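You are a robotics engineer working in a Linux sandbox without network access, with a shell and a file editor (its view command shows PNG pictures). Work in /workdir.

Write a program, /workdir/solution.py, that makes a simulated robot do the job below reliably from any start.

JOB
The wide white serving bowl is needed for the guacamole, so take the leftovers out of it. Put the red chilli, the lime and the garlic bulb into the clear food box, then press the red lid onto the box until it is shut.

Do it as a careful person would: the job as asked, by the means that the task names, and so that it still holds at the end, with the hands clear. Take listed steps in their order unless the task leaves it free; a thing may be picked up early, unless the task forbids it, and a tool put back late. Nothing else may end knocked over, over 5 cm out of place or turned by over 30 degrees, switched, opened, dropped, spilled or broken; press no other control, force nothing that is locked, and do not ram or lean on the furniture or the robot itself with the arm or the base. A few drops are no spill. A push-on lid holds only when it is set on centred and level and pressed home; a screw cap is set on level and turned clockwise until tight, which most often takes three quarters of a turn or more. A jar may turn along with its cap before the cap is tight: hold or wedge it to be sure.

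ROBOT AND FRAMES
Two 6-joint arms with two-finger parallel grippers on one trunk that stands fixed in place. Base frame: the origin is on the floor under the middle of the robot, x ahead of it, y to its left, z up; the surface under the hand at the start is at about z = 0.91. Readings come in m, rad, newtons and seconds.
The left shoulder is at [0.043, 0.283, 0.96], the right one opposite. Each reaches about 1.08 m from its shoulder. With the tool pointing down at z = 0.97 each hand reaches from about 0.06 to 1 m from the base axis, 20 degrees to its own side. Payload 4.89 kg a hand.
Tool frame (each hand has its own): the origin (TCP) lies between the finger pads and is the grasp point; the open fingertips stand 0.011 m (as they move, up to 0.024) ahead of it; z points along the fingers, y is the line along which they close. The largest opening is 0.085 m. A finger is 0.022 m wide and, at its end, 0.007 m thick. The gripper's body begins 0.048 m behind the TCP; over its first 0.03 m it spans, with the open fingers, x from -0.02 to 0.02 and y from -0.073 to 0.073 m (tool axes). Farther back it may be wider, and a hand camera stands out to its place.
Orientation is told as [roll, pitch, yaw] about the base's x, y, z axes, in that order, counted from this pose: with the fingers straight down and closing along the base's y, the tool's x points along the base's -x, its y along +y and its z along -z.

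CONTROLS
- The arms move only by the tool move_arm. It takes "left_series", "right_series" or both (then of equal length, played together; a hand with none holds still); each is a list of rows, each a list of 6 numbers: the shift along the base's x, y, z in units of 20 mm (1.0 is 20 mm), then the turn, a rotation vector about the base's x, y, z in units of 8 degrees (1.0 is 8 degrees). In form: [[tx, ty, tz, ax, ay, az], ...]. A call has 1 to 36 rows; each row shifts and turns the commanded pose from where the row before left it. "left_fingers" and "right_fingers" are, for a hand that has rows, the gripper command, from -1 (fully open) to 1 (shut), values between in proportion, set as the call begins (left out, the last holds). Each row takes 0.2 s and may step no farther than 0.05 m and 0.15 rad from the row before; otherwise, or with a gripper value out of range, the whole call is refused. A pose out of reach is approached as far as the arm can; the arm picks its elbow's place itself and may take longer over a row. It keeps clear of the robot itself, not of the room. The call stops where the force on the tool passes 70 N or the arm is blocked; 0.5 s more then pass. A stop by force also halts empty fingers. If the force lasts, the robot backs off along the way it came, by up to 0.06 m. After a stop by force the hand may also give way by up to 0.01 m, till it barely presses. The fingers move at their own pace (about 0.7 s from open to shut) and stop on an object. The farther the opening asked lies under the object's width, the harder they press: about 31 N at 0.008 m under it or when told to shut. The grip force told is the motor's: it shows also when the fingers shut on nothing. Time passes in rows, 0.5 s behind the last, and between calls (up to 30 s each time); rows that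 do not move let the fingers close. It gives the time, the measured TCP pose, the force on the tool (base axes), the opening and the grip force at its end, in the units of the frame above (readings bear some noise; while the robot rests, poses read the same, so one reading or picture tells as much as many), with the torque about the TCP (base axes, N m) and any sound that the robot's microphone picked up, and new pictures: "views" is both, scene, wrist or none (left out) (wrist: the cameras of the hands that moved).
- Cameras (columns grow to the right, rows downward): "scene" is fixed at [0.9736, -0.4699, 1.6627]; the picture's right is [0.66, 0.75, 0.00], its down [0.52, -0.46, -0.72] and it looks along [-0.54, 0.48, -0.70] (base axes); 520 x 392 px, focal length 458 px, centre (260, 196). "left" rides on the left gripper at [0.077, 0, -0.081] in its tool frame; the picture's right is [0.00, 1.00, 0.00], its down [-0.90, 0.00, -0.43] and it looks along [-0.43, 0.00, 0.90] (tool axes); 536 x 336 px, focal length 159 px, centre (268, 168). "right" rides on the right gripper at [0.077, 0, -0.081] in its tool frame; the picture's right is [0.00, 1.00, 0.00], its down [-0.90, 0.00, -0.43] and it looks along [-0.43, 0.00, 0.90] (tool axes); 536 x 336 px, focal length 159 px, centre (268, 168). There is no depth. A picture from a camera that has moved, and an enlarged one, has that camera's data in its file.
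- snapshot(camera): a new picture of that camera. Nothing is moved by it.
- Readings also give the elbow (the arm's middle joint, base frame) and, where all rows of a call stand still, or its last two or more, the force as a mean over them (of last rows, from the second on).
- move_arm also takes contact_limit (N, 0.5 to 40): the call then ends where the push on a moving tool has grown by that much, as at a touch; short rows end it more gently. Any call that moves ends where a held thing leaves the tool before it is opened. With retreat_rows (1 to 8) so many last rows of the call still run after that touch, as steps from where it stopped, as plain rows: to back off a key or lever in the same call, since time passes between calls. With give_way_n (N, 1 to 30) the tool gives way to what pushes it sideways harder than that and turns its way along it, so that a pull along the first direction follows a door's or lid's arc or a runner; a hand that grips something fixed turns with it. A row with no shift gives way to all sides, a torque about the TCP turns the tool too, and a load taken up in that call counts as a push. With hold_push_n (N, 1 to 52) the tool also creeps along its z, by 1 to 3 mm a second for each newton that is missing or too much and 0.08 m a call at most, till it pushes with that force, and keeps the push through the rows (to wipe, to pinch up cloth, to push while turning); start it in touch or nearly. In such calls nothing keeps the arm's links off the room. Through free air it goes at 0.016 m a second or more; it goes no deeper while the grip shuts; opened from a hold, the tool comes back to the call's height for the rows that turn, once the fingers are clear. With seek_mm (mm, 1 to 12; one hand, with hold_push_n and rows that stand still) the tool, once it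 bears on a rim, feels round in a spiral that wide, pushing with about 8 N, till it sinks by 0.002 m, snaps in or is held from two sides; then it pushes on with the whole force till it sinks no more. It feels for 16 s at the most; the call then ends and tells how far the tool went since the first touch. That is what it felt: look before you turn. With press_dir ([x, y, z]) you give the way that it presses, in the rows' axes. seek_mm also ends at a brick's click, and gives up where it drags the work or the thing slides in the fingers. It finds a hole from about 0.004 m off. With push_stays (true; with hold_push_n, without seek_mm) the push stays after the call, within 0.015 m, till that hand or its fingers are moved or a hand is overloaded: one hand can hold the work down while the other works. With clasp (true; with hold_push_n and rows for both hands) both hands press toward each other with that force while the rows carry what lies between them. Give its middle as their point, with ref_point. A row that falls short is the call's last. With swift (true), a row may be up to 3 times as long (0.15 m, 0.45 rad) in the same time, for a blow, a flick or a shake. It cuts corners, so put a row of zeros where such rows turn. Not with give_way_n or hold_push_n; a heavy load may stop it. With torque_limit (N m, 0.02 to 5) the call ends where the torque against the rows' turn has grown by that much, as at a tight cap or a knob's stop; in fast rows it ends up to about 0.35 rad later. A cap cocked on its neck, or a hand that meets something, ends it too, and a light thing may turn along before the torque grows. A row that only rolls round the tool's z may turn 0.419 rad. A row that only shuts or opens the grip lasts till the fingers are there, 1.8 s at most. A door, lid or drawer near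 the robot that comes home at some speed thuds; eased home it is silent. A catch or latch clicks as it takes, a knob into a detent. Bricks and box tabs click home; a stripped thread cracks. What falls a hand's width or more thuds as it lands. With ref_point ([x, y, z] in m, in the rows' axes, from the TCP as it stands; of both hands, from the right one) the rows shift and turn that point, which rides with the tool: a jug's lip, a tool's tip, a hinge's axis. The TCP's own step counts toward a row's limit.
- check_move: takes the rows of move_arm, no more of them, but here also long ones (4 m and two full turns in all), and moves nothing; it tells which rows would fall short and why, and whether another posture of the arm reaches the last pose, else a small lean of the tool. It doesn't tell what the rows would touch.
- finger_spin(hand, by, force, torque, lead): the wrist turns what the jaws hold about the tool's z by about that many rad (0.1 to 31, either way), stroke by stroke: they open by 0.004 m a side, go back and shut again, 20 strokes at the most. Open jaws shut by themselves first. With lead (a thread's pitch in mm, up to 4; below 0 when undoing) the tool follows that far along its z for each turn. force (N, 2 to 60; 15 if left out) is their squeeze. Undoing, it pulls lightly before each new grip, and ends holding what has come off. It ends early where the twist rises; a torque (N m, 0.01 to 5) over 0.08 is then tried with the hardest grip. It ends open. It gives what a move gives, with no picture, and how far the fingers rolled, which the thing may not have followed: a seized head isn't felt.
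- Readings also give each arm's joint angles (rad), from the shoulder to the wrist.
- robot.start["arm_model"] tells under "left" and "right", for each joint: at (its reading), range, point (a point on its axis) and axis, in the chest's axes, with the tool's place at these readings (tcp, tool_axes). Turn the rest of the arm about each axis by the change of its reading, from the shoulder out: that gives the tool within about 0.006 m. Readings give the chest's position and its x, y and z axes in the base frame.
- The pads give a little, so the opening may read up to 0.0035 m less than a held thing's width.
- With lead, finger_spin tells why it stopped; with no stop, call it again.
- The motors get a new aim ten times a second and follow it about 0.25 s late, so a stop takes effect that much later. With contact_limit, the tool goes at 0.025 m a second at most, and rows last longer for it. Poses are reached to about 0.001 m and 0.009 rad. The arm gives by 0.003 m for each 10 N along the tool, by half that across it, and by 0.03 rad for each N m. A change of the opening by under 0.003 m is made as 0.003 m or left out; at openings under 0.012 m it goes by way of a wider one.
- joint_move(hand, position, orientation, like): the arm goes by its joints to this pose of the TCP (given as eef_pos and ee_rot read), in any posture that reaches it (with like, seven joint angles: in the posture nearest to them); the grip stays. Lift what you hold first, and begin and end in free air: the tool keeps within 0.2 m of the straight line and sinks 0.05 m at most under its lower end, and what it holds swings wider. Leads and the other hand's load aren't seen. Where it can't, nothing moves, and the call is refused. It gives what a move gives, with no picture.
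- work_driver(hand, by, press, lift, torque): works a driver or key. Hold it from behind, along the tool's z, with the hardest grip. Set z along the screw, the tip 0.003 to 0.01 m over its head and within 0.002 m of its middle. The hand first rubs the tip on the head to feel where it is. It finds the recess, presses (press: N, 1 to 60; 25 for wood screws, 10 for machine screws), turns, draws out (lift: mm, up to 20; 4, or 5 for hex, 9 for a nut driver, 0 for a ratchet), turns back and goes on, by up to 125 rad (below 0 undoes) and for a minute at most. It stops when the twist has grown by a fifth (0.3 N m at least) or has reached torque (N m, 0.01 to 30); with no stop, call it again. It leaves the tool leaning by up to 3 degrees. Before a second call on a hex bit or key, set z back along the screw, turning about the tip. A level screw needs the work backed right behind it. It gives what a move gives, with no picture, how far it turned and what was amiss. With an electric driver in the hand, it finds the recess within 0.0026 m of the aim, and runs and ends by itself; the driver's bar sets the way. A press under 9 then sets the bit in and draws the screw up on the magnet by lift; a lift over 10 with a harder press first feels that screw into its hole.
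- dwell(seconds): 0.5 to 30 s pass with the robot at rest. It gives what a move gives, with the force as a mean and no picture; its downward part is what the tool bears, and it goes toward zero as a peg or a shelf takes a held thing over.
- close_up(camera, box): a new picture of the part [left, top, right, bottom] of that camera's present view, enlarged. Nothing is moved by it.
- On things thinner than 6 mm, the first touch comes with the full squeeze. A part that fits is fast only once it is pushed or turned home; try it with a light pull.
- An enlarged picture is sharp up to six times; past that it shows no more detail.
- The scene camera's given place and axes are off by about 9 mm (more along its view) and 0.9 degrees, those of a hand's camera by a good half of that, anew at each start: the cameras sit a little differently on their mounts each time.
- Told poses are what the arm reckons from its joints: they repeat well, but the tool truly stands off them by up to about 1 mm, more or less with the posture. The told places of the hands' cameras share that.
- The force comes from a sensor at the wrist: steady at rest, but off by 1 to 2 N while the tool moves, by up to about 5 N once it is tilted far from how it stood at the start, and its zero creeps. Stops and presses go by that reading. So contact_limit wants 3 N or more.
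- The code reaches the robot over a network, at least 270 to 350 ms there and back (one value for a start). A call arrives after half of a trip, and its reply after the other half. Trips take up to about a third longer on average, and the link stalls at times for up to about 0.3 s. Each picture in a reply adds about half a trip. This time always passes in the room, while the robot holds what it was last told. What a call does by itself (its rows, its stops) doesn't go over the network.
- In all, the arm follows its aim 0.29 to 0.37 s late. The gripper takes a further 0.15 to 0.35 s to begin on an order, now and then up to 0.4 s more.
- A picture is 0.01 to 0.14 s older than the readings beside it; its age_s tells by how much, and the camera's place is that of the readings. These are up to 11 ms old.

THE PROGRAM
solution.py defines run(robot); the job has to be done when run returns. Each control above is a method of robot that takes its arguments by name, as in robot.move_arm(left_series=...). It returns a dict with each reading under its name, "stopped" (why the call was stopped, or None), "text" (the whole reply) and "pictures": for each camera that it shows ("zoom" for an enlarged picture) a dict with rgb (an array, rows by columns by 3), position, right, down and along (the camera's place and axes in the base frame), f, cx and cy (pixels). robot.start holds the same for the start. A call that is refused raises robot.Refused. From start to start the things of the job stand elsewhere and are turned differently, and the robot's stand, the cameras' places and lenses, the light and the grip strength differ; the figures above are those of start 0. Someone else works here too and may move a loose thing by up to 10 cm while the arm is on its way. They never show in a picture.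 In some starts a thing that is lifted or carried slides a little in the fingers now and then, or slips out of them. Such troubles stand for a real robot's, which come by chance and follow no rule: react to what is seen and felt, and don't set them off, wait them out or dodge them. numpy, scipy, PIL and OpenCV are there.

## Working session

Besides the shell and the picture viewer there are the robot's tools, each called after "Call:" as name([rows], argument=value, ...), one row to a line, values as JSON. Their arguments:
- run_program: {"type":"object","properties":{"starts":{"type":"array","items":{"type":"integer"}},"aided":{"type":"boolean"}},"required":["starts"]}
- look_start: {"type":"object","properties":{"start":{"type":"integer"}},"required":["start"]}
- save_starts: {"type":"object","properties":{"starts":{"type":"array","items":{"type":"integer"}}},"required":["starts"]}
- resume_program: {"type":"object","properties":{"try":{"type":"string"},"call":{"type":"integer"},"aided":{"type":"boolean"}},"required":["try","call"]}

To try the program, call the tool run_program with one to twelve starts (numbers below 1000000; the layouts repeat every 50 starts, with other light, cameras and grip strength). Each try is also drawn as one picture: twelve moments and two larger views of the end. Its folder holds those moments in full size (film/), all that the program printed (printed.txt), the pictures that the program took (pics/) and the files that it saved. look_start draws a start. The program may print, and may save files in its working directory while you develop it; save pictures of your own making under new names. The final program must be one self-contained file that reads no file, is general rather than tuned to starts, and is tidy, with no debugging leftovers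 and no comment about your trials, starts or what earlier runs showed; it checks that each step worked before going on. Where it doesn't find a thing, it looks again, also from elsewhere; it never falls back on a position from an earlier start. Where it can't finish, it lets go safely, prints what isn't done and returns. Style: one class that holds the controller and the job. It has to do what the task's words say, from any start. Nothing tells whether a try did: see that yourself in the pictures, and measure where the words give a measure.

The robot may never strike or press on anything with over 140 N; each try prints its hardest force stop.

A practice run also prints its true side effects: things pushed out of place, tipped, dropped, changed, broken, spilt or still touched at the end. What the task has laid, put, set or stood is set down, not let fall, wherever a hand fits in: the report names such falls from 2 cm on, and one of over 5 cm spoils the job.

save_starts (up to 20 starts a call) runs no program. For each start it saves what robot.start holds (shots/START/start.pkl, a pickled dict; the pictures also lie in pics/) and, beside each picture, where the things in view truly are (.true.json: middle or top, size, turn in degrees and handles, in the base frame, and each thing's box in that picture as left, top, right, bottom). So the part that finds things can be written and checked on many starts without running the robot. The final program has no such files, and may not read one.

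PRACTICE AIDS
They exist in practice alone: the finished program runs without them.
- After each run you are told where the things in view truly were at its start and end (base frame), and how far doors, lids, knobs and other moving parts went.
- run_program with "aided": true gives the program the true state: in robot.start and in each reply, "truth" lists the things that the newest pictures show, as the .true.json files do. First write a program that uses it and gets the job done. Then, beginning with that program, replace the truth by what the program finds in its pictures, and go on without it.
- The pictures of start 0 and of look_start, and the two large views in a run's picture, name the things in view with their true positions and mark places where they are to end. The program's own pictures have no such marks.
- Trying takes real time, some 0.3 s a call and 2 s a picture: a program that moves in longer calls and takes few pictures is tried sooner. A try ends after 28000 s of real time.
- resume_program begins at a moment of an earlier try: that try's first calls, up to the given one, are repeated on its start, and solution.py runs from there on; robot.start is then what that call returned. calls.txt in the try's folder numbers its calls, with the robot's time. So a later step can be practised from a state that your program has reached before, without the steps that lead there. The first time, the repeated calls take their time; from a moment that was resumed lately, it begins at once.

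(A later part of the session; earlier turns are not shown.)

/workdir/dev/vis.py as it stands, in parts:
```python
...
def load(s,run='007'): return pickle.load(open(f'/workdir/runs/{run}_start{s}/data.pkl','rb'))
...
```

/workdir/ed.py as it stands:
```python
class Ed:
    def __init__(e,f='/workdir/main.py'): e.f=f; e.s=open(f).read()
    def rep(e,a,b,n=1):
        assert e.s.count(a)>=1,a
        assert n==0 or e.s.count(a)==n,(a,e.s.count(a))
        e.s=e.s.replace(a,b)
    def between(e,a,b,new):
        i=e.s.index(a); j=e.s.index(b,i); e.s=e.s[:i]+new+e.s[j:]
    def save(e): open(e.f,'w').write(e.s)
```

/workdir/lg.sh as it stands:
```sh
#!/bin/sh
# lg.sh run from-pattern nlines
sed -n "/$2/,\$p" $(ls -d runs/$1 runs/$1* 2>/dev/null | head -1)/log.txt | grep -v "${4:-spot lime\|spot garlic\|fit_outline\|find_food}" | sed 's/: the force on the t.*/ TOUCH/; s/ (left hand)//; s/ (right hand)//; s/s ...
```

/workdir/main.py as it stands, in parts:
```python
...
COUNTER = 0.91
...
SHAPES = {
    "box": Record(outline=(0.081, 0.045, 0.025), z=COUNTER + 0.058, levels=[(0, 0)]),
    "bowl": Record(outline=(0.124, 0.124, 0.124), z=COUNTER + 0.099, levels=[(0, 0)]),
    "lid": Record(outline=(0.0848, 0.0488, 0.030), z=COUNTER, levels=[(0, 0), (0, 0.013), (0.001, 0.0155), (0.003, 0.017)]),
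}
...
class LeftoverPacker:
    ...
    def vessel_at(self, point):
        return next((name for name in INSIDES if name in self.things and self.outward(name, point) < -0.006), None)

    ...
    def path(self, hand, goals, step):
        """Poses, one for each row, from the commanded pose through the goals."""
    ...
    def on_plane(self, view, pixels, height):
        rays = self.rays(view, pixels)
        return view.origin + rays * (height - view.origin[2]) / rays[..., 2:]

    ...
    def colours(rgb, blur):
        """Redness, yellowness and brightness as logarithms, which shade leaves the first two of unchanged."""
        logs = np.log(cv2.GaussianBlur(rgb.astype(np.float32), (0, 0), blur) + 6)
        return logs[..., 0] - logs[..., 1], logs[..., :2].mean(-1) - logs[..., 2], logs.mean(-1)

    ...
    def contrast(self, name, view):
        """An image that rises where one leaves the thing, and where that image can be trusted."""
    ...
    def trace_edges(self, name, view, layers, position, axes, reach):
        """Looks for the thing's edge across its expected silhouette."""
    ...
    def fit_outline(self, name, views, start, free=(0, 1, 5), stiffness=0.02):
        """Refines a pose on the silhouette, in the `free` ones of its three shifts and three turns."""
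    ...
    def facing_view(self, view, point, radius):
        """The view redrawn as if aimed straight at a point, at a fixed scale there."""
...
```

Call:
resume_program(try="021_start9", call=42, aided=true)

```text
start 9: the program ran to its end; ended at 99 s after 5 calls; force stops 0; side effects: chilli is still touched; picture: runs/030_start9/film.png
truly, at the start (base frame, m): chilli middle [0.694, 0.204, 0.928], turned -108.0 degrees; food box middle [0.479, 0.062, 0.94], turned 89.0 degrees; lime middle [0.665, 0.227, 0.941], turned -34.0 degrees; garlic bulb middle [0.645, 0.183, 0.948], turned -41.0 degrees; lid middle [0.513, -0.21, 0.918], turned -90.0 degrees; serving bowl middle [0.69, 0.2, 0.96], turned -90.0 degrees
truly, at the end (base frame, m): chilli middle [0.719, 0.192, 0.926], turned -99.0 degrees; food box middle [0.479, 0.062, 0.94], turned 89.0 degrees; lime middle [0.664, 0.225, 0.941], turned -33.0 degrees; garlic bulb middle [0.649, 0.172, 0.95], turned -75.0 degrees; serving bowl middle [0.69, 0.2, 0.96], turned -90.0 degrees; third worktop cupboard drawer middle [0.635, 0.11, 0.761], slid to 0.0 (shut 0.0, open 0.34); blue glass mixing bowl middle [1.057, 0.131, 0.964], turned -90.0 degrees; potato masher middle [0.71, 0.57, 0.94], turned -90.0 degrees; lid middle [0.513, -0.21, 0.918], turned -90.0 degrees
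truly, parts that move: third worktop cupboard drawer slides from 0 (shut) to 340 (open) mm: 0 at the start, 0 to 0 on the way, 0 at the end
0.009 91.0 0.0144 31.7 [166]
None 92.1 0.0144 19.6 [166]
None 97.1 0.0144 19.5 [166]
0.024 98.9 0.0243 0.0 [115]
```

```bash
cd /workdir && cat > solution.py <<'EOF'
import numpy as np
def run(robot):
    last = [robot.start["t"]]
    def fingers(w=None, h="left", quiet=False):
        kw = {} if w is None else {h+"_fingers": 1-2*w/0.085}
        r = robot.move_arm(**{h+"_series": [[0,0,0,0,0,0]]}, **kw)
        ch = [x["tilt"] for x in r.get("truth") or [] if x["name"]=="chilli"]
        if not quiet: print(f"{r['t']-last[0]:.1f}s {r['left_width']*1000:.1f}/{r['left_finger_force']}/{ch[0]}", end=" | ")
        last[0] = r["t"]
    for w in (0.0165, 0.016, 0.0155, 0.015, 0.0145):
        fingers(w, quiet=True); fingers(0.024, quiet=True)
    for k in range(24):
        fingers(0.0122); fingers(0.024 + 0.003 * (k % 4), quiet=True)
EOF
```

```text
(no output)
```

Call:
resume_program(try="021_start9", call=42, aided=true)

```text
start 9: the program ran to its end; ended at 187 s after 58 calls; force stops 0; side effects: chilli broken; serving bowl is still touched; picture: runs/031_start9/film.png
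truly, at the start (base frame, m): chilli middle [0.694, 0.204, 0.928], turned -108.0 degrees; food box middle [0.479, 0.062, 0.94], turned 89.0 degrees; lime middle [0.665, 0.227, 0.941], turned -34.0 degrees; garlic bulb middle [0.645, 0.183, 0.948], turned -41.0 degrees; lid middle [0.513, -0.21, 0.918], turned -90.0 degrees; serving bowl middle [0.69, 0.2, 0.96], turned -90.0 degrees
truly, at the end (base frame, m): chilli middle [0.722, 0.193, 0.927], turned -95.0 degrees; food box middle [0.479, 0.062, 0.94], turned 89.0 degrees; lime middle [0.664, 0.225, 0.941], turned -33.0 degrees; garlic bulb middle [0.65, 0.173, 0.949], turned -76.0 degrees; serving bowl middle [0.69, 0.2, 0.96], turned -90.0 degrees; third worktop cupboard drawer middle [0.635, 0.11, 0.761], slid to 0.0 (shut 0.0, open 0.34); blue glass mixing bowl middle [1.057, 0.131, 0.964], turned -90.0 degrees; potato masher middle [0.71, 0.57, 0.94], turned -90.0 degrees; lid middle [0.513, -0.21, 0.918], turned -90.0 degrees
truly, parts that move: third worktop cupboard drawer slides from 0 (shut) to 340 (open) mm: 0 at the start, 0 to 0 on the way, 0 at the end
1.7s 14.4/4.9/121 | 1.8s 14.4/7.2/121 | 2.0s 14.4/7.8/121 | 1.6s 13.7/5.5/116 | 1.6s 13.7/3.2/109 | 1.5s 13.7/4.3/115 | 1.6s 13.7/3.7/116 | 1.6s 14.4/4.5/120 | 2.5s 17.5/0.1/121 | 2.4s 22.0/0.0/122 | 2.4s 20.5/1.7/122 | 2.4s 12.5/1.4/109 | 1.6s 12.5/0.5/109 | 1.6s 12.9/0.6/113 | 2.0s 12.9/0.4/108 | 1.6s 12.9/0.1/104 | 2.0s 12.2/5.0/109 | 1.6s 12.9/0.3/113 | 1.6s 12.9/0.4/116 | 1.6s 12.5/2.0/110 | 1.8s 12.9/1.2/110 | 1.7s 12.9/0.3/113 | 1.6s 12.9/0.4/113 | 1.6s 12.9/0.5/113 |
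```

```bash
cd /workdir && cat > solution.py <<'EOF'
import numpy as np
def run(robot):
    sign = [1]
    def call(n, w=None, h="right"):
        rows = []
        for k in range(n):
            sign[0] *= -1; rows.append([0,0,0.1*sign[0],0,0,0])
        kw = {} if w is None else {h+"_fingers": 1-2*w/0.085}
        return robot.move_arm(**{h+"_series": rows}, **kw)
    def fingers(w, h="right"):
        return robot.move_arm(**{h+"_series": [[0,0,0,0,0,0]], h+"_fingers": 1-2*w/0.085})
    for a, b in ((0.03, 0.0135), (0.0168, 0.0137), (0.0137, 0.0106), (0.0137, 0.0095), (0.0106, 0.0095), (0.03, 0.0105), (0.03, 0.008), (0.0137, 0.0168)):
        row = []
        for n in (1, 1, 2, 2, 3, 3, 4, 5, 6):
            fingers(0.03); t0 = fingers(a)["t"] + 0.35
            r = call(n, b)
            row.append(f"{r['t']-t0:.1f}s {r['right_width']*1000:.1f}/{r['right_finger_force']:.0f}")
            call(1)
        print(a, b, " | ".join(row))
EOF
```

```text
(no output)
```

Call:
resume_program(try="021_start9", call=42, aided=true)

```text
start 9: the program ran to its end; ended at 523 s after 288 calls; force stops 0; side effects: serving bowl is still touched; picture: runs/032_start9/film.png
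truly, at the start (base frame, m): chilli middle [0.694, 0.204, 0.928], turned -108.0 degrees; food box middle [0.479, 0.062, 0.94], turned 89.0 degrees; lime middle [0.665, 0.227, 0.941], turned -34.0 degrees; garlic bulb middle [0.645, 0.183, 0.948], turned -41.0 degrees; lid middle [0.513, -0.21, 0.918], turned -90.0 degrees; serving bowl middle [0.69, 0.2, 0.96], turned -90.0 degrees
truly, at the end (base frame, m): chilli middle [0.724, 0.191, 0.928], turned -102.0 degrees; food box middle [0.479, 0.062, 0.94], turned 89.0 degrees; lime middle [0.664, 0.225, 0.941], turned -33.0 degrees; garlic bulb middle [0.651, 0.174, 0.949], turned -78.0 degrees; serving bowl middle [0.691, 0.2, 0.96], turned -90.0 degrees; third worktop cupboard drawer middle [0.635, 0.11, 0.761], slid to 0.0 (shut 0.0, open 0.34); blue glass mixing bowl middle [1.057, 0.131, 0.964], turned -90.0 degrees; big avocado half middle [0.964, -0.053, 0.955], turned 103.0 degrees; potato masher middle [0.71, 0.57, 0.94], turned -90.0 degrees; lid middle [0.513, -0.21, 0.918], turned -90.0 degrees
truly, parts that move: third worktop cupboard drawer slides from 0 (shut) to 340 (open) mm: 0 at the start, 0 to 0 on the way, 0 at the end
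0.03 0.0135 1.5s 13.3/0 | 1.5s 13.3/0 | 1.0s 13.3/0 | 1.7s 13.3/0 | 1.3s 13.3/0 | 1.2s 13.3/0 | 1.5s 13.3/0 | 1.6s 13.3/0 | 1.9s 13.3/0
0.0168 0.0137 1.5s 14.1/0 | 1.5s 14.1/0 | 1.1s 14.1/0 | 1.7s 14.1/0 | 1.2s 14.1/0 | 1.2s 14.1/0 | 1.3s 14.1/0 | 1.7s 14.1/0 | 1.8s 14.1/0
0.0137 0.0106 1.5s 9.9/0 | 1.5s 9.9/0 | 1.0s 9.9/0 | 1.6s 9.9/0 | 1.2s 9.9/0 | 1.2s 9.9/0 | 1.4s 9.9/0 | 1.7s 9.9/0 | 1.8s 9.9/0
0.0137 0.0095 1.4s 9.9/0 | 1.4s 9.9/0 | 1.1s 9.9/0 | 1.8s 9.9/0 | 1.3s 9.9/0 | 1.2s 10.3/0 | 1.4s 10.3/0 | 1.6s 8.4/0 | 1.8s 9.1/0
0.0106 0.0095 1.4s 9.5/0 | 1.5s 9.5/0 | 1.0s 10.3/0 | 1.0s 10.3/0 | 1.2s 10.3/0 | 1.2s 10.3/0 | 1.3s 10.3/0 | 1.6s 10.3/0 | 1.8s 10.3/0
0.03 0.0105 1.4s 10.3/0 | 1.4s 10.3/0 | 1.1s 10.3/0 | 1.0s 10.3/0 | 1.2s 10.3/0 | 1.1s 10.3/0 | 1.4s 10.3/0 | 1.6s 10.3/0 | 1.8s 10.3/0
0.03 0.008 1.4s 8.7/0 | 1.3s 7.6/0 | 1.1s 7.6/0 | 1.6s 7.2/0 | 1.1s 8.0/0 | 1.2s 8.4/0 | 1.4s 8.7/0 | 1.6s 7.2/0 | 1.8s 8.7/0
0.0137 0.0168 1.4s 16.7/0 | 1.4s 16.7/0 | 1.0s 16.7/0 | 1.0s 16.7/0 | 1.1s 16.7/0 | 1.2s 16.3/0 | 1.4s 16.3/0 | 1.6s 16.3/0 | 1.8s 16.3/0
```

```bash
cd /workdir && cat > solution.py <<'EOF'
import numpy as np
def run(robot):
    last = [robot.start["t"]]
    def fingers(w=None, h="left", quiet=False):
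        kw = {} if w is None else {h+"_fingers": 1-2*w/0.085}
        r = robot.move_arm(**{h+"_series": [[0,0,0,0,0,0]]}, **kw)
        ch = [x["tilt"] for x in r.get("truth") or [] if x["name"]=="chilli"]
        if not quiet: print(f"{r['t']-last[0]:.1f}s {r['left_width']*1000:.1f}/{r['left_finger_force']}/{ch[0]}", end=" | ")
        last[0] = r["t"]
    for w in (0.0165, 0.016, 0.0155, 0.015, 0.0145):
        fingers(w, quiet=True); fingers(0.024, quiet=True)
    for k in range(20):
        fingers(0.0150); fingers(0.0110); fingers(); fingers(0.024 + 0.003 * (k % 4), quiet=True); print()
EOF
```

```text
(no output)
```

Call:
resume_program(try="021_start9", call=42, aided=true)

```text
start 9: the program ran to its end; ended at 231 s after 90 calls; force stops 0; side effects: serving bowl is still touched; picture: runs/033_start9/film.png
truly, at the start (base frame, m): chilli middle [0.694, 0.204, 0.928], turned -108.0 degrees; food box middle [0.479, 0.062, 0.94], turned 89.0 degrees; lime middle [0.665, 0.227, 0.941], turned -34.0 degrees; garlic bulb middle [0.645, 0.183, 0.948], turned -41.0 degrees; lid middle [0.513, -0.21, 0.918], turned -90.0 degrees; serving bowl middle [0.69, 0.2, 0.96], turned -90.0 degrees
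truly, at the end (base frame, m): chilli middle [0.722, 0.194, 0.926], turned -95.0 degrees; food box middle [0.479, 0.062, 0.94], turned 89.0 degrees; lime middle [0.664, 0.225, 0.941], turned -33.0 degrees; garlic bulb middle [0.65, 0.173, 0.949], turned -76.0 degrees; serving bowl middle [0.69, 0.2, 0.96], turned -90.0 degrees; third worktop cupboard drawer middle [0.635, 0.11, 0.761], slid to 0.0 (shut 0.0, open 0.34); blue glass mixing bowl middle [1.057, 0.131, 0.964], turned -90.0 degrees; potato masher middle [0.71, 0.57, 0.94], turned -90.0 degrees; lid middle [0.513, -0.21, 0.918], turned -90.0 degrees
truly, parts that move: third worktop cupboard drawer slides from 0 (shut) to 340 (open) mm: 0 at the start, 0 to 0 on the way, 0 at the end
1.7s 14.8/0.2/121 | 2.3s 13.3/6.4/109 | 1.2s 13.3/6.7/109 | 
1.8s 14.4/0.0/117 | 1.8s 13.3/9.0/113 | 1.2s 13.3/8.6/113 | 
1.4s 14.8/0.0/121 | 2.2s 13.3/9.2/110 | 1.2s 13.3/8.8/110 | 
1.6s 15.2/0.0/117 | 2.2s 13.3/8.9/111 | 1.2s 13.3/9.4/111 | 
1.6s 14.4/0.0/117 | 1.8s 13.3/8.7/111 | 1.2s 13.3/8.8/111 | 
1.5s 14.8/0.0/120 | 2.0s 13.3/8.6/108 | 1.2s 13.3/9.0/108 | 
1.7s 15.2/0.1/117 | 1.8s 13.3/9.6/112 | 1.1s 13.3/9.6/112 | 
1.6s 15.2/0.0/117 | 2.1s 13.7/9.1/115 | 1.2s 13.7/9.1/115 | 
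1.6s 14.8/0.1/116 | 1.8s 13.3/11.3/112 | 1.2s 13.3/11.7/112 | 
1.6s 14.8/0.0/111 | 2.0s 13.3/7.8/108 | 1.2s 13.3/7.9/108 | 
1.6s 15.2/0.1/111 | 2.2s 13.3/6.9/103 | 1.3s 13.3/7.2/103 | 
1.7s 15.2/0.0/109 | 1.8s 13.3/6.7/101 | 1.1s 13.3/6.5/101 | 
1.9s 15.2/0.0/115 | 1.8s 13.3/10.1/109 | 1.1s 13.3/9.6/109 | 
1.5s 15.2/0.1/113 | 1.4s 13.3/7.5/107 | 1.2s 13.3/7.7/107 | 
1.6s 15.6/0.0/110 | 1.5s 13.3/6.0/103 | 1.3s 13.3/6.5/103 | 
1.6s 15.2/0.1/107 | 1.8s 13.3/6.5/102 | 1.1s 13.3/6.8/102 | 
1.5s 15.2/0.0/113 | 1.4s 13.3/9.2/108 | 1.1s 13.3/9.3/108 | 
1.4s 15.2/0.2/116 | 1.5s 13.3/10.1/110 | 1.2s 13.3/9.5/110 | 
1.6s 15.6/0.0/117 | 1.4s 13.3/8.9/109 | 1.3s 13.3/9.0/109 | 
1.8s 15.2/0.1/109 | 2.4s 13.3/6.8/102 | 1.2s 13.3/6.8/102 |
```

```bash
cd /workdir && ./lg.sh 021_start2 "> pack (lime" 50 "THING\|TRUE" | cut -c1-170; for s in 3 4 5 21; do echo; echo start $s; grep "fit_outline bowl" runs/021_start$s/log.txt | sed 's/.*share=//' | tr '\n' ' '; done
```

```text
> pack (lime) #78
> find_food (lime,bowl) #78
#79 t=171.5 l rows=13 [0.6838, 0.2314, 1.1089] [0.0, 0.0, 0.595] w=0.0297/0.1 F=[-0.2, -0.5, -0.2]  
= fit_outline bowl -> {position=[0.6434, 0.2017, 1.009] axes=R(h=-0.1,z=[0.0, 0.0, 1.0]) share=0.5106 sure=False}
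= fit_outline bowl -> {position=[0.6434, 0.2017, 1.009] axes=R(h=0.1,z=[0.0, 0.0, 1.0]) share=0.5134 sure=False}
= fit_outline bowl -> {position=[0.6439, 0.202, 1.009] axes=R(h=-0.1,z=[0.0, 0.0, 1.0]) share=0.5208 sure=False}
= fit_outline bowl -> {position=[0.6439, 0.202, 1.009] axes=R(h=0.1,z=[0.0, 0.0, 1.0]) share=0.5233 sure=False}
#82 t=175.4 l rows=9 [0.6053, 0.0009, 1.1501] [0.0, -0.003, 0.004] w=0.0297/0.0 F=[-0.2, 0.3, -0.1]  
= fit_outline bowl -> {position=[0.6385, 0.197, 1.009] axes=R(h=-0.1,z=[0.0, 0.0, 1.0]) share=0.3154 sure=False}
= fit_outline bowl -> {position=[0.6435, 0.2054, 1.009] axes=R(h=0.0,z=[0.0, 0.0, 1.0]) share=0.3846 sure=False}
#84 t=178.8 l rows=9 [0.6063, 0.2717, 1.1495] [-0.002, -0.003, 0.005] w=0.0297/0.1 F=[-0.6, -0.3, 0.2]  
= fit_outline bowl -> {position=[0.6392, 0.197, 1.009] axes=R(h=-0.2,z=[0.0, 0.0, 1.0]) share=0.4498 sure=False}
= fit_outline bowl -> {position=[0.6392, 0.197, 1.009] axes=R(h=-0.0,z=[0.0, 0.0, 1.0]) share=0.4556 sure=False}
#86 t=182.5 r rows=11 [0.6068, -0.2704, 1.1483] [0.002, 0.004, 0.0] w=0.0851/0.0 F=[0.5, 0.2, 0.6]  
= fit_outline bowl -> {position=[0.643, 0.1993, 1.009] axes=R(h=-0.1,z=[0.0, 0.0, 1.0]) share=0.6296 sure=True}
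= fit_outline bowl -> {position=[0.643, 0.1993, 1.009] axes=R(h=-0.0,z=[0.0, 0.0, 1.0]) share=0.6111 sure=True}
#88 t=185.2 l rows=6 [0.6991, 0.1996, 1.109] [0.0, -0.002, 0.004] w=0.0297/0.0 F=[-0.4, 0.1, 0.2]  
= fit_outline bowl -> {position=[0.6434, 0.2013, 1.009] axes=R(h=-0.0,z=[0.0, 0.0, 1.0]) share=0.5435 sure=False}
= fit_outline bowl -> {position=[0.6434, 0.2013, 1.009] axes=R(h=0.2,z=[0.0, 0.0, 1.0]) share=0.5459 sure=False}
= fit_outline bowl -> {position=[0.6439, 0.2014, 1.009] axes=R(h=-0.0,z=[0.0, 0.0, 1.0]) share=0.5421 sure=False}
= fit_outline bowl -> {position=[0.6439, 0.2014, 1.009] axes=R(h=0.1,z=[0.0, 0.0, 1.0]) share=0.5368 sure=False}
#91 t=188.3 l rows=5 [0.8064, 0.2006, 1.1498] [0.0, -0.003, 0.004] w=0.0297/0.2 F=[-0.4, 0.1, -0.1]  
= fit_outline bowl -> {position=[0.6423, 0.2, 1.009] axes=R(h=-0.1,z=[0.0, 0.0, 1.0]) share=0.8810 sure=True}
#93 t=190.8 l rows=5 [0.6983, 0.2009, 1.1088] [0.0, -0.003, 0.005] w=0.0297/0.1 F=[0.5, -0.1, 0.1]  
= fit_outline bowl -> {position=[0.6435, 0.2012, 1.009] axes=R(h=-0.0,z=[0.0, 0.0, 1.0]) share=0.5372 sure=False}
= fit_outline bowl -> {position=[0.6435, 0.2012, 1.009] axes=R(h=0.1,z=[0.0, 0.0, 1.0]) share=0.5372 sure=False}
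= fit_outline bowl -> {position=[0.6442, 0.2011, 1.009] axes=R(h=-0.0,z=[0.0, 0.0, 1.0]) share=0.5368 sure=False}
= fit_outline bowl -> {position=[0.6442, 0.2011, 1.009] axes=R(h=0.1,z=[0.0, 0.0, 1.0]) share=0.5421 sure=False}
#96 t=195.3 l rows=12 [0.4186, 0.5601, 1.1916] [-0.005, -0.003, 0.004] w=0.0297/0.1 F=[-0.4, -0.7, 0.2]  
#97 t=198.0 r rows=8 [0.8074, -0.1998, 1.1478] [0.002, 0.002, 0.002] w=0.0851/0.0 F=[-0.1, -0.1, 1.0]  
= fit_outline bowl -> {position=[0.6425, 0.2013, 1.009] axes=R(h=-0.1,z=[0.0, 0.0, 1.0]) share=0.8182 sure=False}
= fit_outline bowl -> {position=[0.9951, 0.0619, 1.009] axes=R(h=0.0,z=[0.0, 0.0, 1.0]) share=0.2049 sure=False}
#99 t=202.1 r rows=13 [0.4202, -0.5596, 1.1886] [0.003, -0.002, 0.0] w=0.0851/0.2 F=[0.6, 0.3, 0.1]  
#100 t=205.6 l rows=13 [0.4757, 0.1499, 1.151] [-0.002, 0.0, 0.003] w=0.0297/0.0 F=[-0.3, -0.1, 0.1]  
= fit_outline bowl -> {position=[0.6391, 0.2013, 1.009] axes=R(h=-0.1,z=[0.0, 0.0, 1.0]) share=0.5361 sure=False}
= fit_outline bowl -> {position=[0.6391, 0.2013, 1.009] axes=R(h=0.0,z=[0.0, 0.0, 1.0]) share=0.5329 sure=False}
#102 t=209.3 l rows=11 [0.4185, 0.5604, 1.1924] [-0.005, -0.002, 0.003] w=0.0297/0.1 F=[-0.4, -0.6, 0.4]  
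#103 t=212.8 r rows=13 [0.4772, -0.1495, 1.148] [0.002, 0.003, 0.0] w=0.0851/0.2 F=[0.5, -0.1, 0.4]  
= fit_outline bowl -> {position=[0.64, 0.2013, 1.009] axes=R(h=-0.0,z=[0.0, 0.0, 1.0]) share=0.4925 sure=False}
= fit_outline bowl -> {position=[0.64, 0.2013, 1.009] axes=R(h=-0.0,z=[0.0, 0.0, 1.0]) share=0.4925 sure=False}
#105 t=217.0 l rows=9 [0.6558, 0.4806, 1.1501] [-0.002, 0.0, 0.004] w=0.0297/0.1 F=[-0.5, -0.5, 0.3]  
= fit_outline bowl -> {position=[0.6439, 0.1971, 1.009] axes=R(h=-0.2,z=[0.0, 0.0, 1.0]) share=0.4783 sure=False}
= fit_outline bowl -> {position=[0.6439, 0.1972, 1.009] axes=R(h=-0.1,z=[0.0, 0.0, 1.0]) share=0.4865 sure=False}
#107 t=221.0 r rows=12 [0.6579, -0.4802, 1.1475] [0.004, 0.003, 0.0] w=0.0851/0.0 F=[0.4, -0.2, 0.4]  
= fit_outline bowl -> {position=[0.6423, 0.2, 1.009] axes=R(h=-0.1,z=[0.0, 0.0, 1.0]) share=0.0000 sure=False}
= fit_outline bowl -> {position=[0.6338, -0.4707, 1.009] axes=R(h=-0.0,z=[0.0, 0.0, 1.0]) share=0.1073 sure=False}
> let_go () #108
= let_go  -> None
#109 t=224.7 l rows=7 [0.4205, 0.5604, 1.1914] [-0.002, 0.0, 0.004] w=0.0297/0.1 F=[-0.5, -0.3, -0.1]  
#110 t=227.1 r rows=7 [0.4207, -0.5595, 1.1883] [0.003, -0.002, 0.0] w=0.0851/0.0 F=[-0.1, 0.5, 0.1]  

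start 3
0.4456 sure=False} 0.6345 sure=True} 0.6294 sure=True} 0.5714 sure=True} 0.5684 sure=True} 0.5307 sure=False} 0.5333 sure=False} 0.5135 sure=False} 0.5297 sure=False} 0.4755 sure=False} 0.4804 sure=False} 0.5759 sure=True} 0.5842 sure=True} 0.5604 sure=True} 0.5580 sure=True} 0.5654 sure=True} 0.5654 sure=True} 0.5864 sure=True} 0.5947 sure=True} 0.5895 sure=True} 0.5895 sure=True} 
start 4
0.4017 sure=False} 0.6884 sure=True} 0.6884 sure=True} 0.6802 sure=True} 0.6818 sure=True} 0.6839 sure=True} 0.6804 sure=True} 0.6776 sure=True} 0.6739 sure=True} 0.6203 sure=True} 0.6243 sure=True} 0.6804 sure=True} 0.6839 sure=True} 0.7460 sure=True} 0.7407 sure=True} 
start 5
0.4278 sure=False} 0.6066 sure=True} 0.6038 sure=True} 0.5485 sure=False} 0.5534 sure=True} 0.5407 sure=False} 0.5359 sure=False} 0.5640 sure=True} 0.5566 sure=True} 0.5388 sure=False} 0.5485 sure=False} 0.5352 sure=False} 0.5352 sure=False} 0.4679 sure=False} 0.4679 sure=False} 0.5000 sure=False} 0.5000 sure=False} 0.6194 sure=True} 0.6242 sure=True} 0.5810 sure=True} 0.5837 sure=True} 0.5657 sure=True} 0.5578 sure=True} 0.5224 sure=False} 0.5250 sure=False} 0.5194 sure=False} 0.5097 sure=False} 0.5137 sure=False} 0.5137 sure=False} 0.5429 sure=False} 0.5429 sure=False} 0.4931 sure=False} 0.6194 sure=True} 0.5423 sure=False} 0.5396 sure=False} 0.5369 sure=False} 0.5441 sure=False} 0.7151 sure=True} 0.7151 sure=True} 0.5600 sure=True} 0.5600 sure=True} 0.5050 sure=False} 0.5075 sure=False} 0.4950 sure=False} 0.4877 sure=False} 0.4952 sure=False} 0.4976 sure=False} 0.4703 sure=False} 0.4653 sure=False} 0.6000 sure=True} 0.6065 sure=True} 0.5550 sure=True} 0.5550 sure=True} 0.5507 sure=True} 0.5485 sure=False} 
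start 21
0.4234 sure=False} 0.6965 sure=True} 0.6965 sure=True} 0.6617 sure=True} 0.6584 sure=True} 0.7143 sure=True} 0.7143 sure=True} 0.5860 sure=True} 0.5892 sure=True} 0.6396 sure=True} 0.6396 sure=True} 0.6548 sure=True} 0.6497 sure=True} 0.6477 sure=True} 0.6477 sure=True} 
```

```bash
cd /workdir/dev && cat t11.py | head -40; cat > t12.py <<'EOF'
import sys, pickle, numpy as np, cv2
sys.path.insert(0, "..")
import main as M
from types import SimpleNamespace as Record
import matplotlib; matplotlib.use("Agg")
import matplotlib.pyplot as plt
def packer(tone, mount):
    p = object.__new__(M.LeftoverPacker); p.tone, p.mount, p.things, p.foods = tone, mount, {}, {}
    return p
fig, ax = plt.subplots(2, 3, figsize=(18, 10))
for c, run in enumerate(sys.argv[1:4]):
    tone, mount, D = pickle.load(open(f"../runs/{run}/dump.pkl", "rb")); p = packer(tone, mount)
    items = [d for d in D if d[0] == "fit_outline" and d[1][0] == "bowl" and len(d[1][1]) == 1]
    for n, (_, a, k, out, call, things, truth) in enumerate(items[::2][:10]):
        view = a[1][0]; t = np.array(truth["serving bowl"][0]); t[2] = M.SHAPES["bowl"].z
        e = p.trace_edges("bowl", view, p.contrast("bowl", view), t, np.eye(3), 0.01)
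        w = p.on_plane(view, e.pixels, t[2]) - t
        ax[0, c].plot(np.degrees(np.arctan2(w[:,1], w[:,0])), 1000*np.hypot(w[:,0], w[:,1]), ".", ms=3)
        if n == 0:
            ax[1, c].imshow(view.rgb); ax[1, c].plot(e.pixels[:,0]-.5, e.pixels[:,1]-.5, "r.", ms=2)
plt.tight_layout(); plt.savefig("../v/a.png", dpi=80)
EOF
python3 t12.py 021_start2 021_start5 021_start4
```

```text
from t6 import *
import glob
# refit the dumped spot calls of runs; args: name, out, runs...
name=sys.argv[1]; ims=[]
for run in sys.argv[3:]:
  tone,mount,dump=pickle.load(open(run+'/dump.pkl','rb')); P,_=packer(0); P.tone=tone; P.mount=mount
  for fn,a,k,out,n,things,truth in dump:
    if fn!='spot' or a[0]!=name: continue
    P.things=things; a=list(a)
    f=P.spot(*a,**k); fv=P.facing_view(a[1],a[2] if f is None else f.centre,0.075); im=cv2.convertScaleAbs(fv.rgb,alpha=1.3)
    for b in P.food_blobs(name,fv,P.vessel_at(a[2])=='bowl')[0]: im[b[:,1],b[:,0]]=(255,0,255)
    if f is not None: draw(P,fv,name,f,im)
    t='' if f is None else f'{f.error*1000:.1f} '+('' if name not in truth else str(np.round((f.centre-truth[name][0])*1000).astype(int)))
    cv2.putText(im,f'{run.split("/")[-1][:3]}#{n} {t}',(2,12),0,0.42,(255,255,0),1); ims.append(im[:214,:214])
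st=int(sys.argv[2]); ims=ims[::st][:28]; ims+=[ims[0]*0]*(-len(ims)%7)
cv2.imwrite('/workdir/v/a.png',np.vstack([np.hstack(ims[i:i+7]) for i in range(0,len(ims),7)])[...,::-1])Traceback (most recent call last):
  File "/workdir/dev/t12.py", line 5, in <module>
    import matplotlib; matplotlib.use("Agg")
    ^^^^^^^^^^^^^^^^^
ModuleNotFoundError: No module named 'matplotlib'
```

```bash
cd /workdir/dev && cat > t12.py <<'EOF'
import sys, pickle, numpy as np, cv2
sys.path.insert(0, "..")
import main as M
from types import SimpleNamespace as Record
def packer(tone, mount):
    p = object.__new__(M.LeftoverPacker); p.tone, p.mount, p.things, p.foods = tone, mount, {}, {}
    return p
cols = []
for c, run in enumerate(sys.argv[1:4]):
    tone, mount, D = pickle.load(open(f"../runs/{run}/dump.pkl", "rb")); p = packer(tone, mount)
    items = [d for d in D if d[0] == "fit_outline" and d[1][0] == "bowl" and len(d[1][1]) == 1]
    plot = np.full((300, 536, 3), 255, np.uint8)
    for r in range(116, 136, 2): cv2.line(plot, (0, int(150-(r-124)*14)), (536, int(150-(r-124)*14)), (220,220,220) if r != 124 else (0,0,0))
    for n, (_, a, k, out, call, things, truth) in enumerate(items[::2][:8]):
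        view = a[1][0]; t = np.array(truth["serving bowl"][0]); t[2] = M.SHAPES["bowl"].z
        e = p.trace_edges("bowl", view, p.contrast("bowl", view), t, np.eye(3), 0.01)
        w = p.on_plane(view, e.pixels, t[2]) - t
        col = [(255,0,0),(0,160,0),(0,0,255),(200,120,0),(160,0,160),(0,160,160),(0,0,0),(120,120,120)][n]
        for x, y in zip(np.degrees(np.arctan2(w[:,1], w[:,0])), 1000*np.hypot(w[:,0], w[:,1])): cv2.circle(plot, (int(268+x*1.45), int(150-(y-124)*14)), 1, col, -1)
        if n == 0:
            im = view.rgb.copy()
            for x, y in e.pixels: cv2.circle(im, (int(x), int(y)), 1, (255,0,0), -1)
    cols.append(np.vstack([plot, cv2.resize(im, (536, 336))]))
cv2.imwrite("../v/a.png", np.hstack(cols)[..., ::-1])
EOF
python3 t12.py 021_start2 021_start5 021_start4
```

```text
(no output)
```

View /workdir/v/a.png

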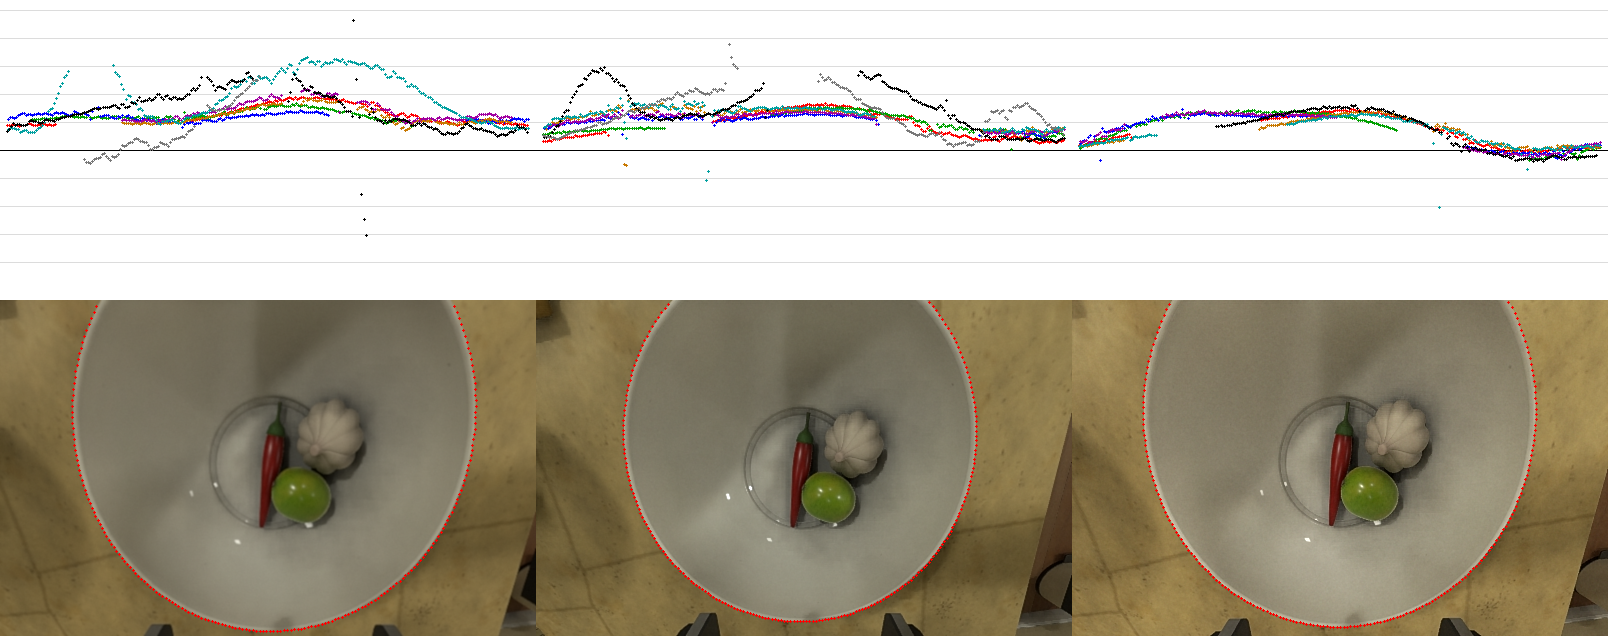

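```bash
cd /workdir/dev && cat > t13.py <<'EOF'
import sys, pickle, glob, numpy as np, cv2
sys.path.insert(0, "..")
import main as M
from types import SimpleNamespace as Record
def packer(tone, mount):
    p = object.__new__(M.LeftoverPacker); p.tone, p.mount, p.things, p.foods = tone, mount, {}, {}
    return p
data = []
for run in sorted(glob.glob("../runs/021_*")):
    tone, mount, D = pickle.load(open(f"{run}/dump.pkl", "rb")); p = packer(tone, mount)
    items = [d for d in D if d[0] == "fit_outline" and d[1][0] == "bowl"]
    seen = set()
    for _, a, k, out, call, things, truth in items:
        if call in seen or "serving bowl" not in truth: continue
        seen.add(call)
        data.append((p, a[1], np.array(truth["serving bowl"][0])))
data = data[::2]
print(len(data))
for radius, z, levels in [(0.124, 0.099, [(0,0)]), (0.126, 0.099, [(0,0)]), (0.125, 0.1, [(0,0)]), (0.1255, 0.099, [(0,0)]), (0.1245, 0.1005, [(0,0)]), (0.127, 0.098, [(0,0)]),
    (0.1255, 0.099, [(0,0),(0.001,0.002),(0.011,-0.03),(0.021,-0.047),(0.04,-0.072),(0.06,-0.09)]),
    (0.1265, 0.098, [(0,0),(0.001,0.002),(0.011,-0.03),(0.021,-0.047),(0.04,-0.072),(0.06,-0.09)]),
    (0.1265, 0.098, [(0,0),(0.001,0.002),(0.009,-0.03),(0.018,-0.047),(0.036,-0.072),(0.056,-0.09)])]:
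    M.SHAPES["bowl"] = Record(outline=(radius,)*3, z=0.91+z, levels=levels)
    sh, er = [], []
    for p, views, t in data:
        f = p.fit_outline("bowl", views, Record(position=np.append(t[:2]+0.002, 0.91+z), axes=np.eye(3)))
        sh.append(f.share); er.append(np.linalg.norm((f.position-t)[:2])*1000)
    print(radius, z, len(levels), np.round(np.percentile(sh, [0,10,25,50,90]),2), np.round(np.percentile(er, [50,90,100]),1))
EOF
python3 t13.py
```

```text
48
0.124 0.099 1 [0.   0.41 0.51 0.56 0.69] [2.6 3.8 6.4]
0.126 0.099 1 [0.   0.65 0.79 0.91 0.98] [1.1 2.7 4.4]
0.125 0.1 1 [0.   0.56 0.73 0.95 0.99] [1.  2.  3.8]
0.1255 0.099 1 [0.   0.56 0.72 0.88 1.  ] [1.2 2.6 4.9]
0.1245 0.1005 1 [0.   0.52 0.66 0.9  1.  ] [1.1 2.5 3.7]
0.127 0.098 1 [0.   0.52 0.68 0.83 0.98] [ 1.2  3.9 27.2]
0.1255 0.099 6 [0.   0.63 0.77 0.93 0.98] [1.  2.  3.3]
0.1265 0.098 6 [0.   0.57 0.69 0.87 0.99] [1.1 2.6 9. ]
0.1265 0.098 6 [0.   0.67 0.81 0.89 0.99] [1.1 2.4 8.9]
```

```bash
cd /workdir/dev && python3 - <<'EOF'
s = open("t13.py").read()
a = s.index("for radius, z, levels in"); b = s.index("    M.SHAPES")
s = s[:a] + '''W = lambda k: [(0,0),(0.009*k,-0.03),(0.018*k,-0.047),(0.036*k,-0.072),(0.056*k,-0.09)]
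for radius, z, levels in [(0.1255, 0.1, [(0,0)]), (0.125, 0.1, W(1)), (0.1255, 0.1, W(1)), (0.1255, 0.1, W(0.85)), (0.1255, 0.1, W(1.15)), (0.125, 0.101, W(1)), (0.126, 0.0995, W(1)), (0.1255, 0.1, [(0,0),(0.012,-0.038),(0.036,-0.072)])]:
''' + s[b:]
open("t13.py","w").write(s)
EOF
python3 t13.py
```

```text
48
0.1255 0.1 1 [0.   0.6  0.74 0.88 0.99] [1.  1.8 3.3]
0.125 0.1 5 [0.   0.55 0.74 0.95 0.99] [1.1 2.7 6.9]
0.1255 0.1 5 [0.   0.59 0.76 0.87 0.99] [1.  2.2 9.6]
0.1255 0.1 5 [0.   0.57 0.75 0.88 0.99] [1.  2.2 8.5]
0.1255 0.1 5 [0.   0.49 0.67 0.87 0.99] [1.  2.5 7.7]
0.125 0.101 5 [0.   0.55 0.73 0.79 0.98] [0.9 2.2 6. ]
0.126 0.0995 5 [0.   0.55 0.69 0.82 0.98] [ 1.   2.6 10.1]
0.1255 0.1 3 [0.   0.59 0.81 0.88 0.99] [1.  2.2 6.1]
```

```bash
cd /workdir && python3 - <<'EOF'
from ed import Ed
e = Ed()
e.rep('"bowl": Record(outline=(0.124, 0.124, 0.124), z=COUNTER + 0.099, levels=[(0, 0)]),', '"bowl": Record(outline=(0.1255, 0.1255, 0.1255), z=COUNTER + 0.0995, levels=[(0, 0)]),')
e.rep('''np.array([(-0.124, 0.0077), (-0.074, 0.0077), (-0.065, 0.0125), (-0.056, 0.019), (-0.046, 0.029),
                      (-0.026, 0.053), (-0.016, 0.068), (-0.003, 0.1)])''', '''np.array([(-0.1255, 0.0077), (-0.0755, 0.0077), (-0.0665, 0.0125), (-0.0575, 0.019), (-0.0475, 0.029),
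                      (-0.0275, 0.053), (-0.0175, 0.068), (-0.0045, 0.1)])''')
e.save()
EOF
cd dev && cat > t14.py <<'EOF'
import sys, pickle, glob, numpy as np, cv2
sys.path.insert(0, "..")
import main as M
from types import SimpleNamespace as Record
def packer(tone, mount):
    p = object.__new__(M.LeftoverPacker); p.tone, p.mount, p.things, p.foods = tone, mount, {}, {}
    return p
rows = []; ims = []
for run in sorted(sum([glob.glob(f"../runs/{g}_*") for g in sys.argv[1:]], [])):
    try: tone, mount, D = pickle.load(open(f"{run}/dump.pkl", "rb"))
    except Exception: continue
    p = packer(tone, mount)
    for fn, a, k, out, call, things, truth in D:
        if fn != "spot" or a[0] != "garlic bulb" or "garlic bulb" not in truth: continue
        p.things = things; t = np.array(truth["garlic bulb"][0])
        if out is None:
            if np.linalg.norm((t - a[2])[:2]) < a[3] and len(a) == 4: 
                rows.append((run[-11:], call, p.vessel_at(a[2]), "MISS")); fv = p.facing_view(a[1], t, 0.06); ims.append(fv.rgb[:170,:170])
            continue
        fv = p.facing_view(a[1], out.centre, 0.06)
        tn = tone[a[1].camera]
        r, y, b = (l - v for l, v in zip(p.colours(fv.rgb, 1.0), (tn.red, tn.yellow, tn.bright)))
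        h = fv.rgb.shape[0] / 2; I, J = np.indices(r.shape); m = np.hypot(I - h, J - h) * M.FOOD_PIXEL < 0.018
        d = np.linalg.norm(out.centre - t)
        rows.append((run[-11:], call, p.vessel_at(out.centre), "held" if len(a) > 4 else "", "FALSE" if d > 0.02 else "ok", round(d*1000,1), round(out.error*1000,1), *np.round([np.median(r[m]), np.median(y[m]), np.median(b[m])],2).tolist()))
        if d > 0.02: ims.append(fv.rgb[:170,:170])
for r in rows:
    if r[2] != "bowl" or "MISS" in r or "FALSE" in r: print(*r)
ok = np.array([r[5:] for r in rows if r[2] == "bowl" and "ok" in r]); print(np.percentile(ok, [0,5,50,95,100], axis=0).round(2))
ims = ims[:27]; ims += [ims[0]*0]*(-len(ims) % 9)
cv2.imwrite('/workdir/v/a.png', np.vstack([np.hstack(ims[i:i+9]) for i in range(0,len(ims),9)])[...,::-1])
EOF
python3 t14.py 021
```

```text
/021_start1 68 box  FALSE 337.3 2.3 -0.05999999865889549 -0.23999999463558197 -0.20000000298023224
/021_start1 77 box  FALSE 235.2 2.1 -0.05000000074505806 -0.2199999988079071 -0.10999999940395355
/021_start1 102 box  FALSE 234.0 2.2 -0.05999999865889549 -0.2199999988079071 -0.15000000596046448
/021_start1 111 box  FALSE 235.2 2.0 -0.05999999865889549 -0.23000000417232513 -0.10000000149011612
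/021_start1 119 box  FALSE 248.1 1.8 -0.05999999865889549 -0.23000000417232513 -0.25
/021_start1 135 box held ok 5.1 1.9 -0.05000000074505806 -0.30000001192092896 -0.09000000357627869
/021_start1 143 box  FALSE 93.6 1.6 -0.05999999865889549 -0.23000000417232513 -0.2199999988079071
021_start13 71 box  FALSE 274.3 2.1 -0.05000000074505806 -0.20000000298023224 -0.33000001311302185
021_start13 87 box  FALSE 274.4 2.2 -0.05000000074505806 -0.2199999988079071 -0.3400000035762787
021_start13 96 box  FALSE 274.6 2.1 -0.05000000074505806 -0.20999999344348907 -0.38999998569488525
021_start13 104 box  FALSE 278.0 2.3 -0.05000000074505806 -0.1899999976158142 -0.28999999165534973
021_start13 112 box  FALSE 282.3 2.3 -0.05000000074505806 -0.1899999976158142 -0.25
021_start13 120 box  FALSE 286.2 2.2 -0.05000000074505806 -0.1899999976158142 -0.20000000298023224
021_start13 147 None held ok 8.2 1.3 -0.05000000074505806 -0.30000001192092896 -0.36000001430511475
021_start13 155 box  FALSE 40.0 2.2 -0.05000000074505806 -0.20999999344348907 -0.28999999165534973
/021_start2 61 box  FALSE 421.1 2.2 -0.07000000029802322 -0.25999999046325684 -0.3499999940395355
/021_start2 70 box  FALSE 420.5 2.2 -0.07000000029802322 -0.25999999046325684 -0.36000001430511475
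/021_start2 78 box  FALSE 402.7 2.4 -0.07000000029802322 -0.25999999046325684 -0.3199999928474426
021_start21 126 None held ok 13.9 2.4 -0.019999999552965164 -0.1599999964237213 -0.27000001072883606
021_start21 135 box MISS
021_start21 141 box MISS
021_start21 143 box MISS
/021_start3 94 box  FALSE 230.6 2.4 -0.05999999865889549 -0.2199999988079071 -0.27000001072883606
/021_start3 129 box MISS
/021_start3 135 box MISS
/021_start3 137 box MISS
/021_start4 52 box  FALSE 430.9 2.3 -0.05999999865889549 -0.23999999463558197 -0.10000000149011612
/021_start4 69 box  FALSE 428.0 2.2 -0.05999999865889549 -0.23999999463558197 -0.11999999731779099
/021_start4 85 box  FALSE 401.0 2.0 -0.07000000029802322 -0.25 -0.11999999731779099
/021_start4 94 box  FALSE 401.4 2.0 -0.07000000029802322 -0.25 -0.10000000149011612
/021_start4 102 box  FALSE 404.2 2.4 -0.1899999976158142 0.6899999976158142 -0.49000000953674316
/021_start4 119 None held ok 8.4 1.1 -0.05999999865889549 -0.30000001192092896 0.05000000074505806
/021_start4 127 box MISS
/021_start4 133 box MISS
/021_start4 135 box MISS
/021_start5 135 box  FALSE 291.2 2.4 -0.07999999821186066 -0.25 -0.14000000059604645
/021_start5 177 None held ok 9.2 1.9 -0.07000000029802322 -0.33000001311302185 0.009999999776482582
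/021_start5 181 box MISS
/021_start5 187 box  FALSE 102.8 1.6 -0.03999999910593033 -0.10000000149011612 -0.23000000417232513
/021_start5 189 box  FALSE 83.8 1.5 -0.10000000149011612 0.17000000178813934 -0.9800000190734863
/021_start9 69 box  FALSE 225.5 2.1 -0.05999999865889549 -0.2199999988079071 -0.25
/021_start9 77 box  FALSE 205.9 2.3 -0.05000000074505806 -0.20000000298023224 -0.2800000011920929
/021_start9 94 None  FALSE 281.9 1.3 -0.10000000149011612 -0.36000001430511475 -1.1299999952316284
/021_start9 103 None  FALSE 280.6 1.4 -0.09000000357627869 -0.36000001430511475 -1.159999966621399
/021_start9 126 box  FALSE 26.3 2.2 -0.05999999865889549 -0.2199999988079071 -0.23000000417232513
[[ 2.8   0.7  -0.08 -0.34 -0.09]
 [ 3.6   0.7  -0.08 -0.34 -0.04]
 [ 6.35  1.1  -0.07 -0.33  0.06]
 [12.1   1.92 -0.06 -0.3   0.23]
 [14.4   2.3  -0.03 -0.19  0.27]]
```

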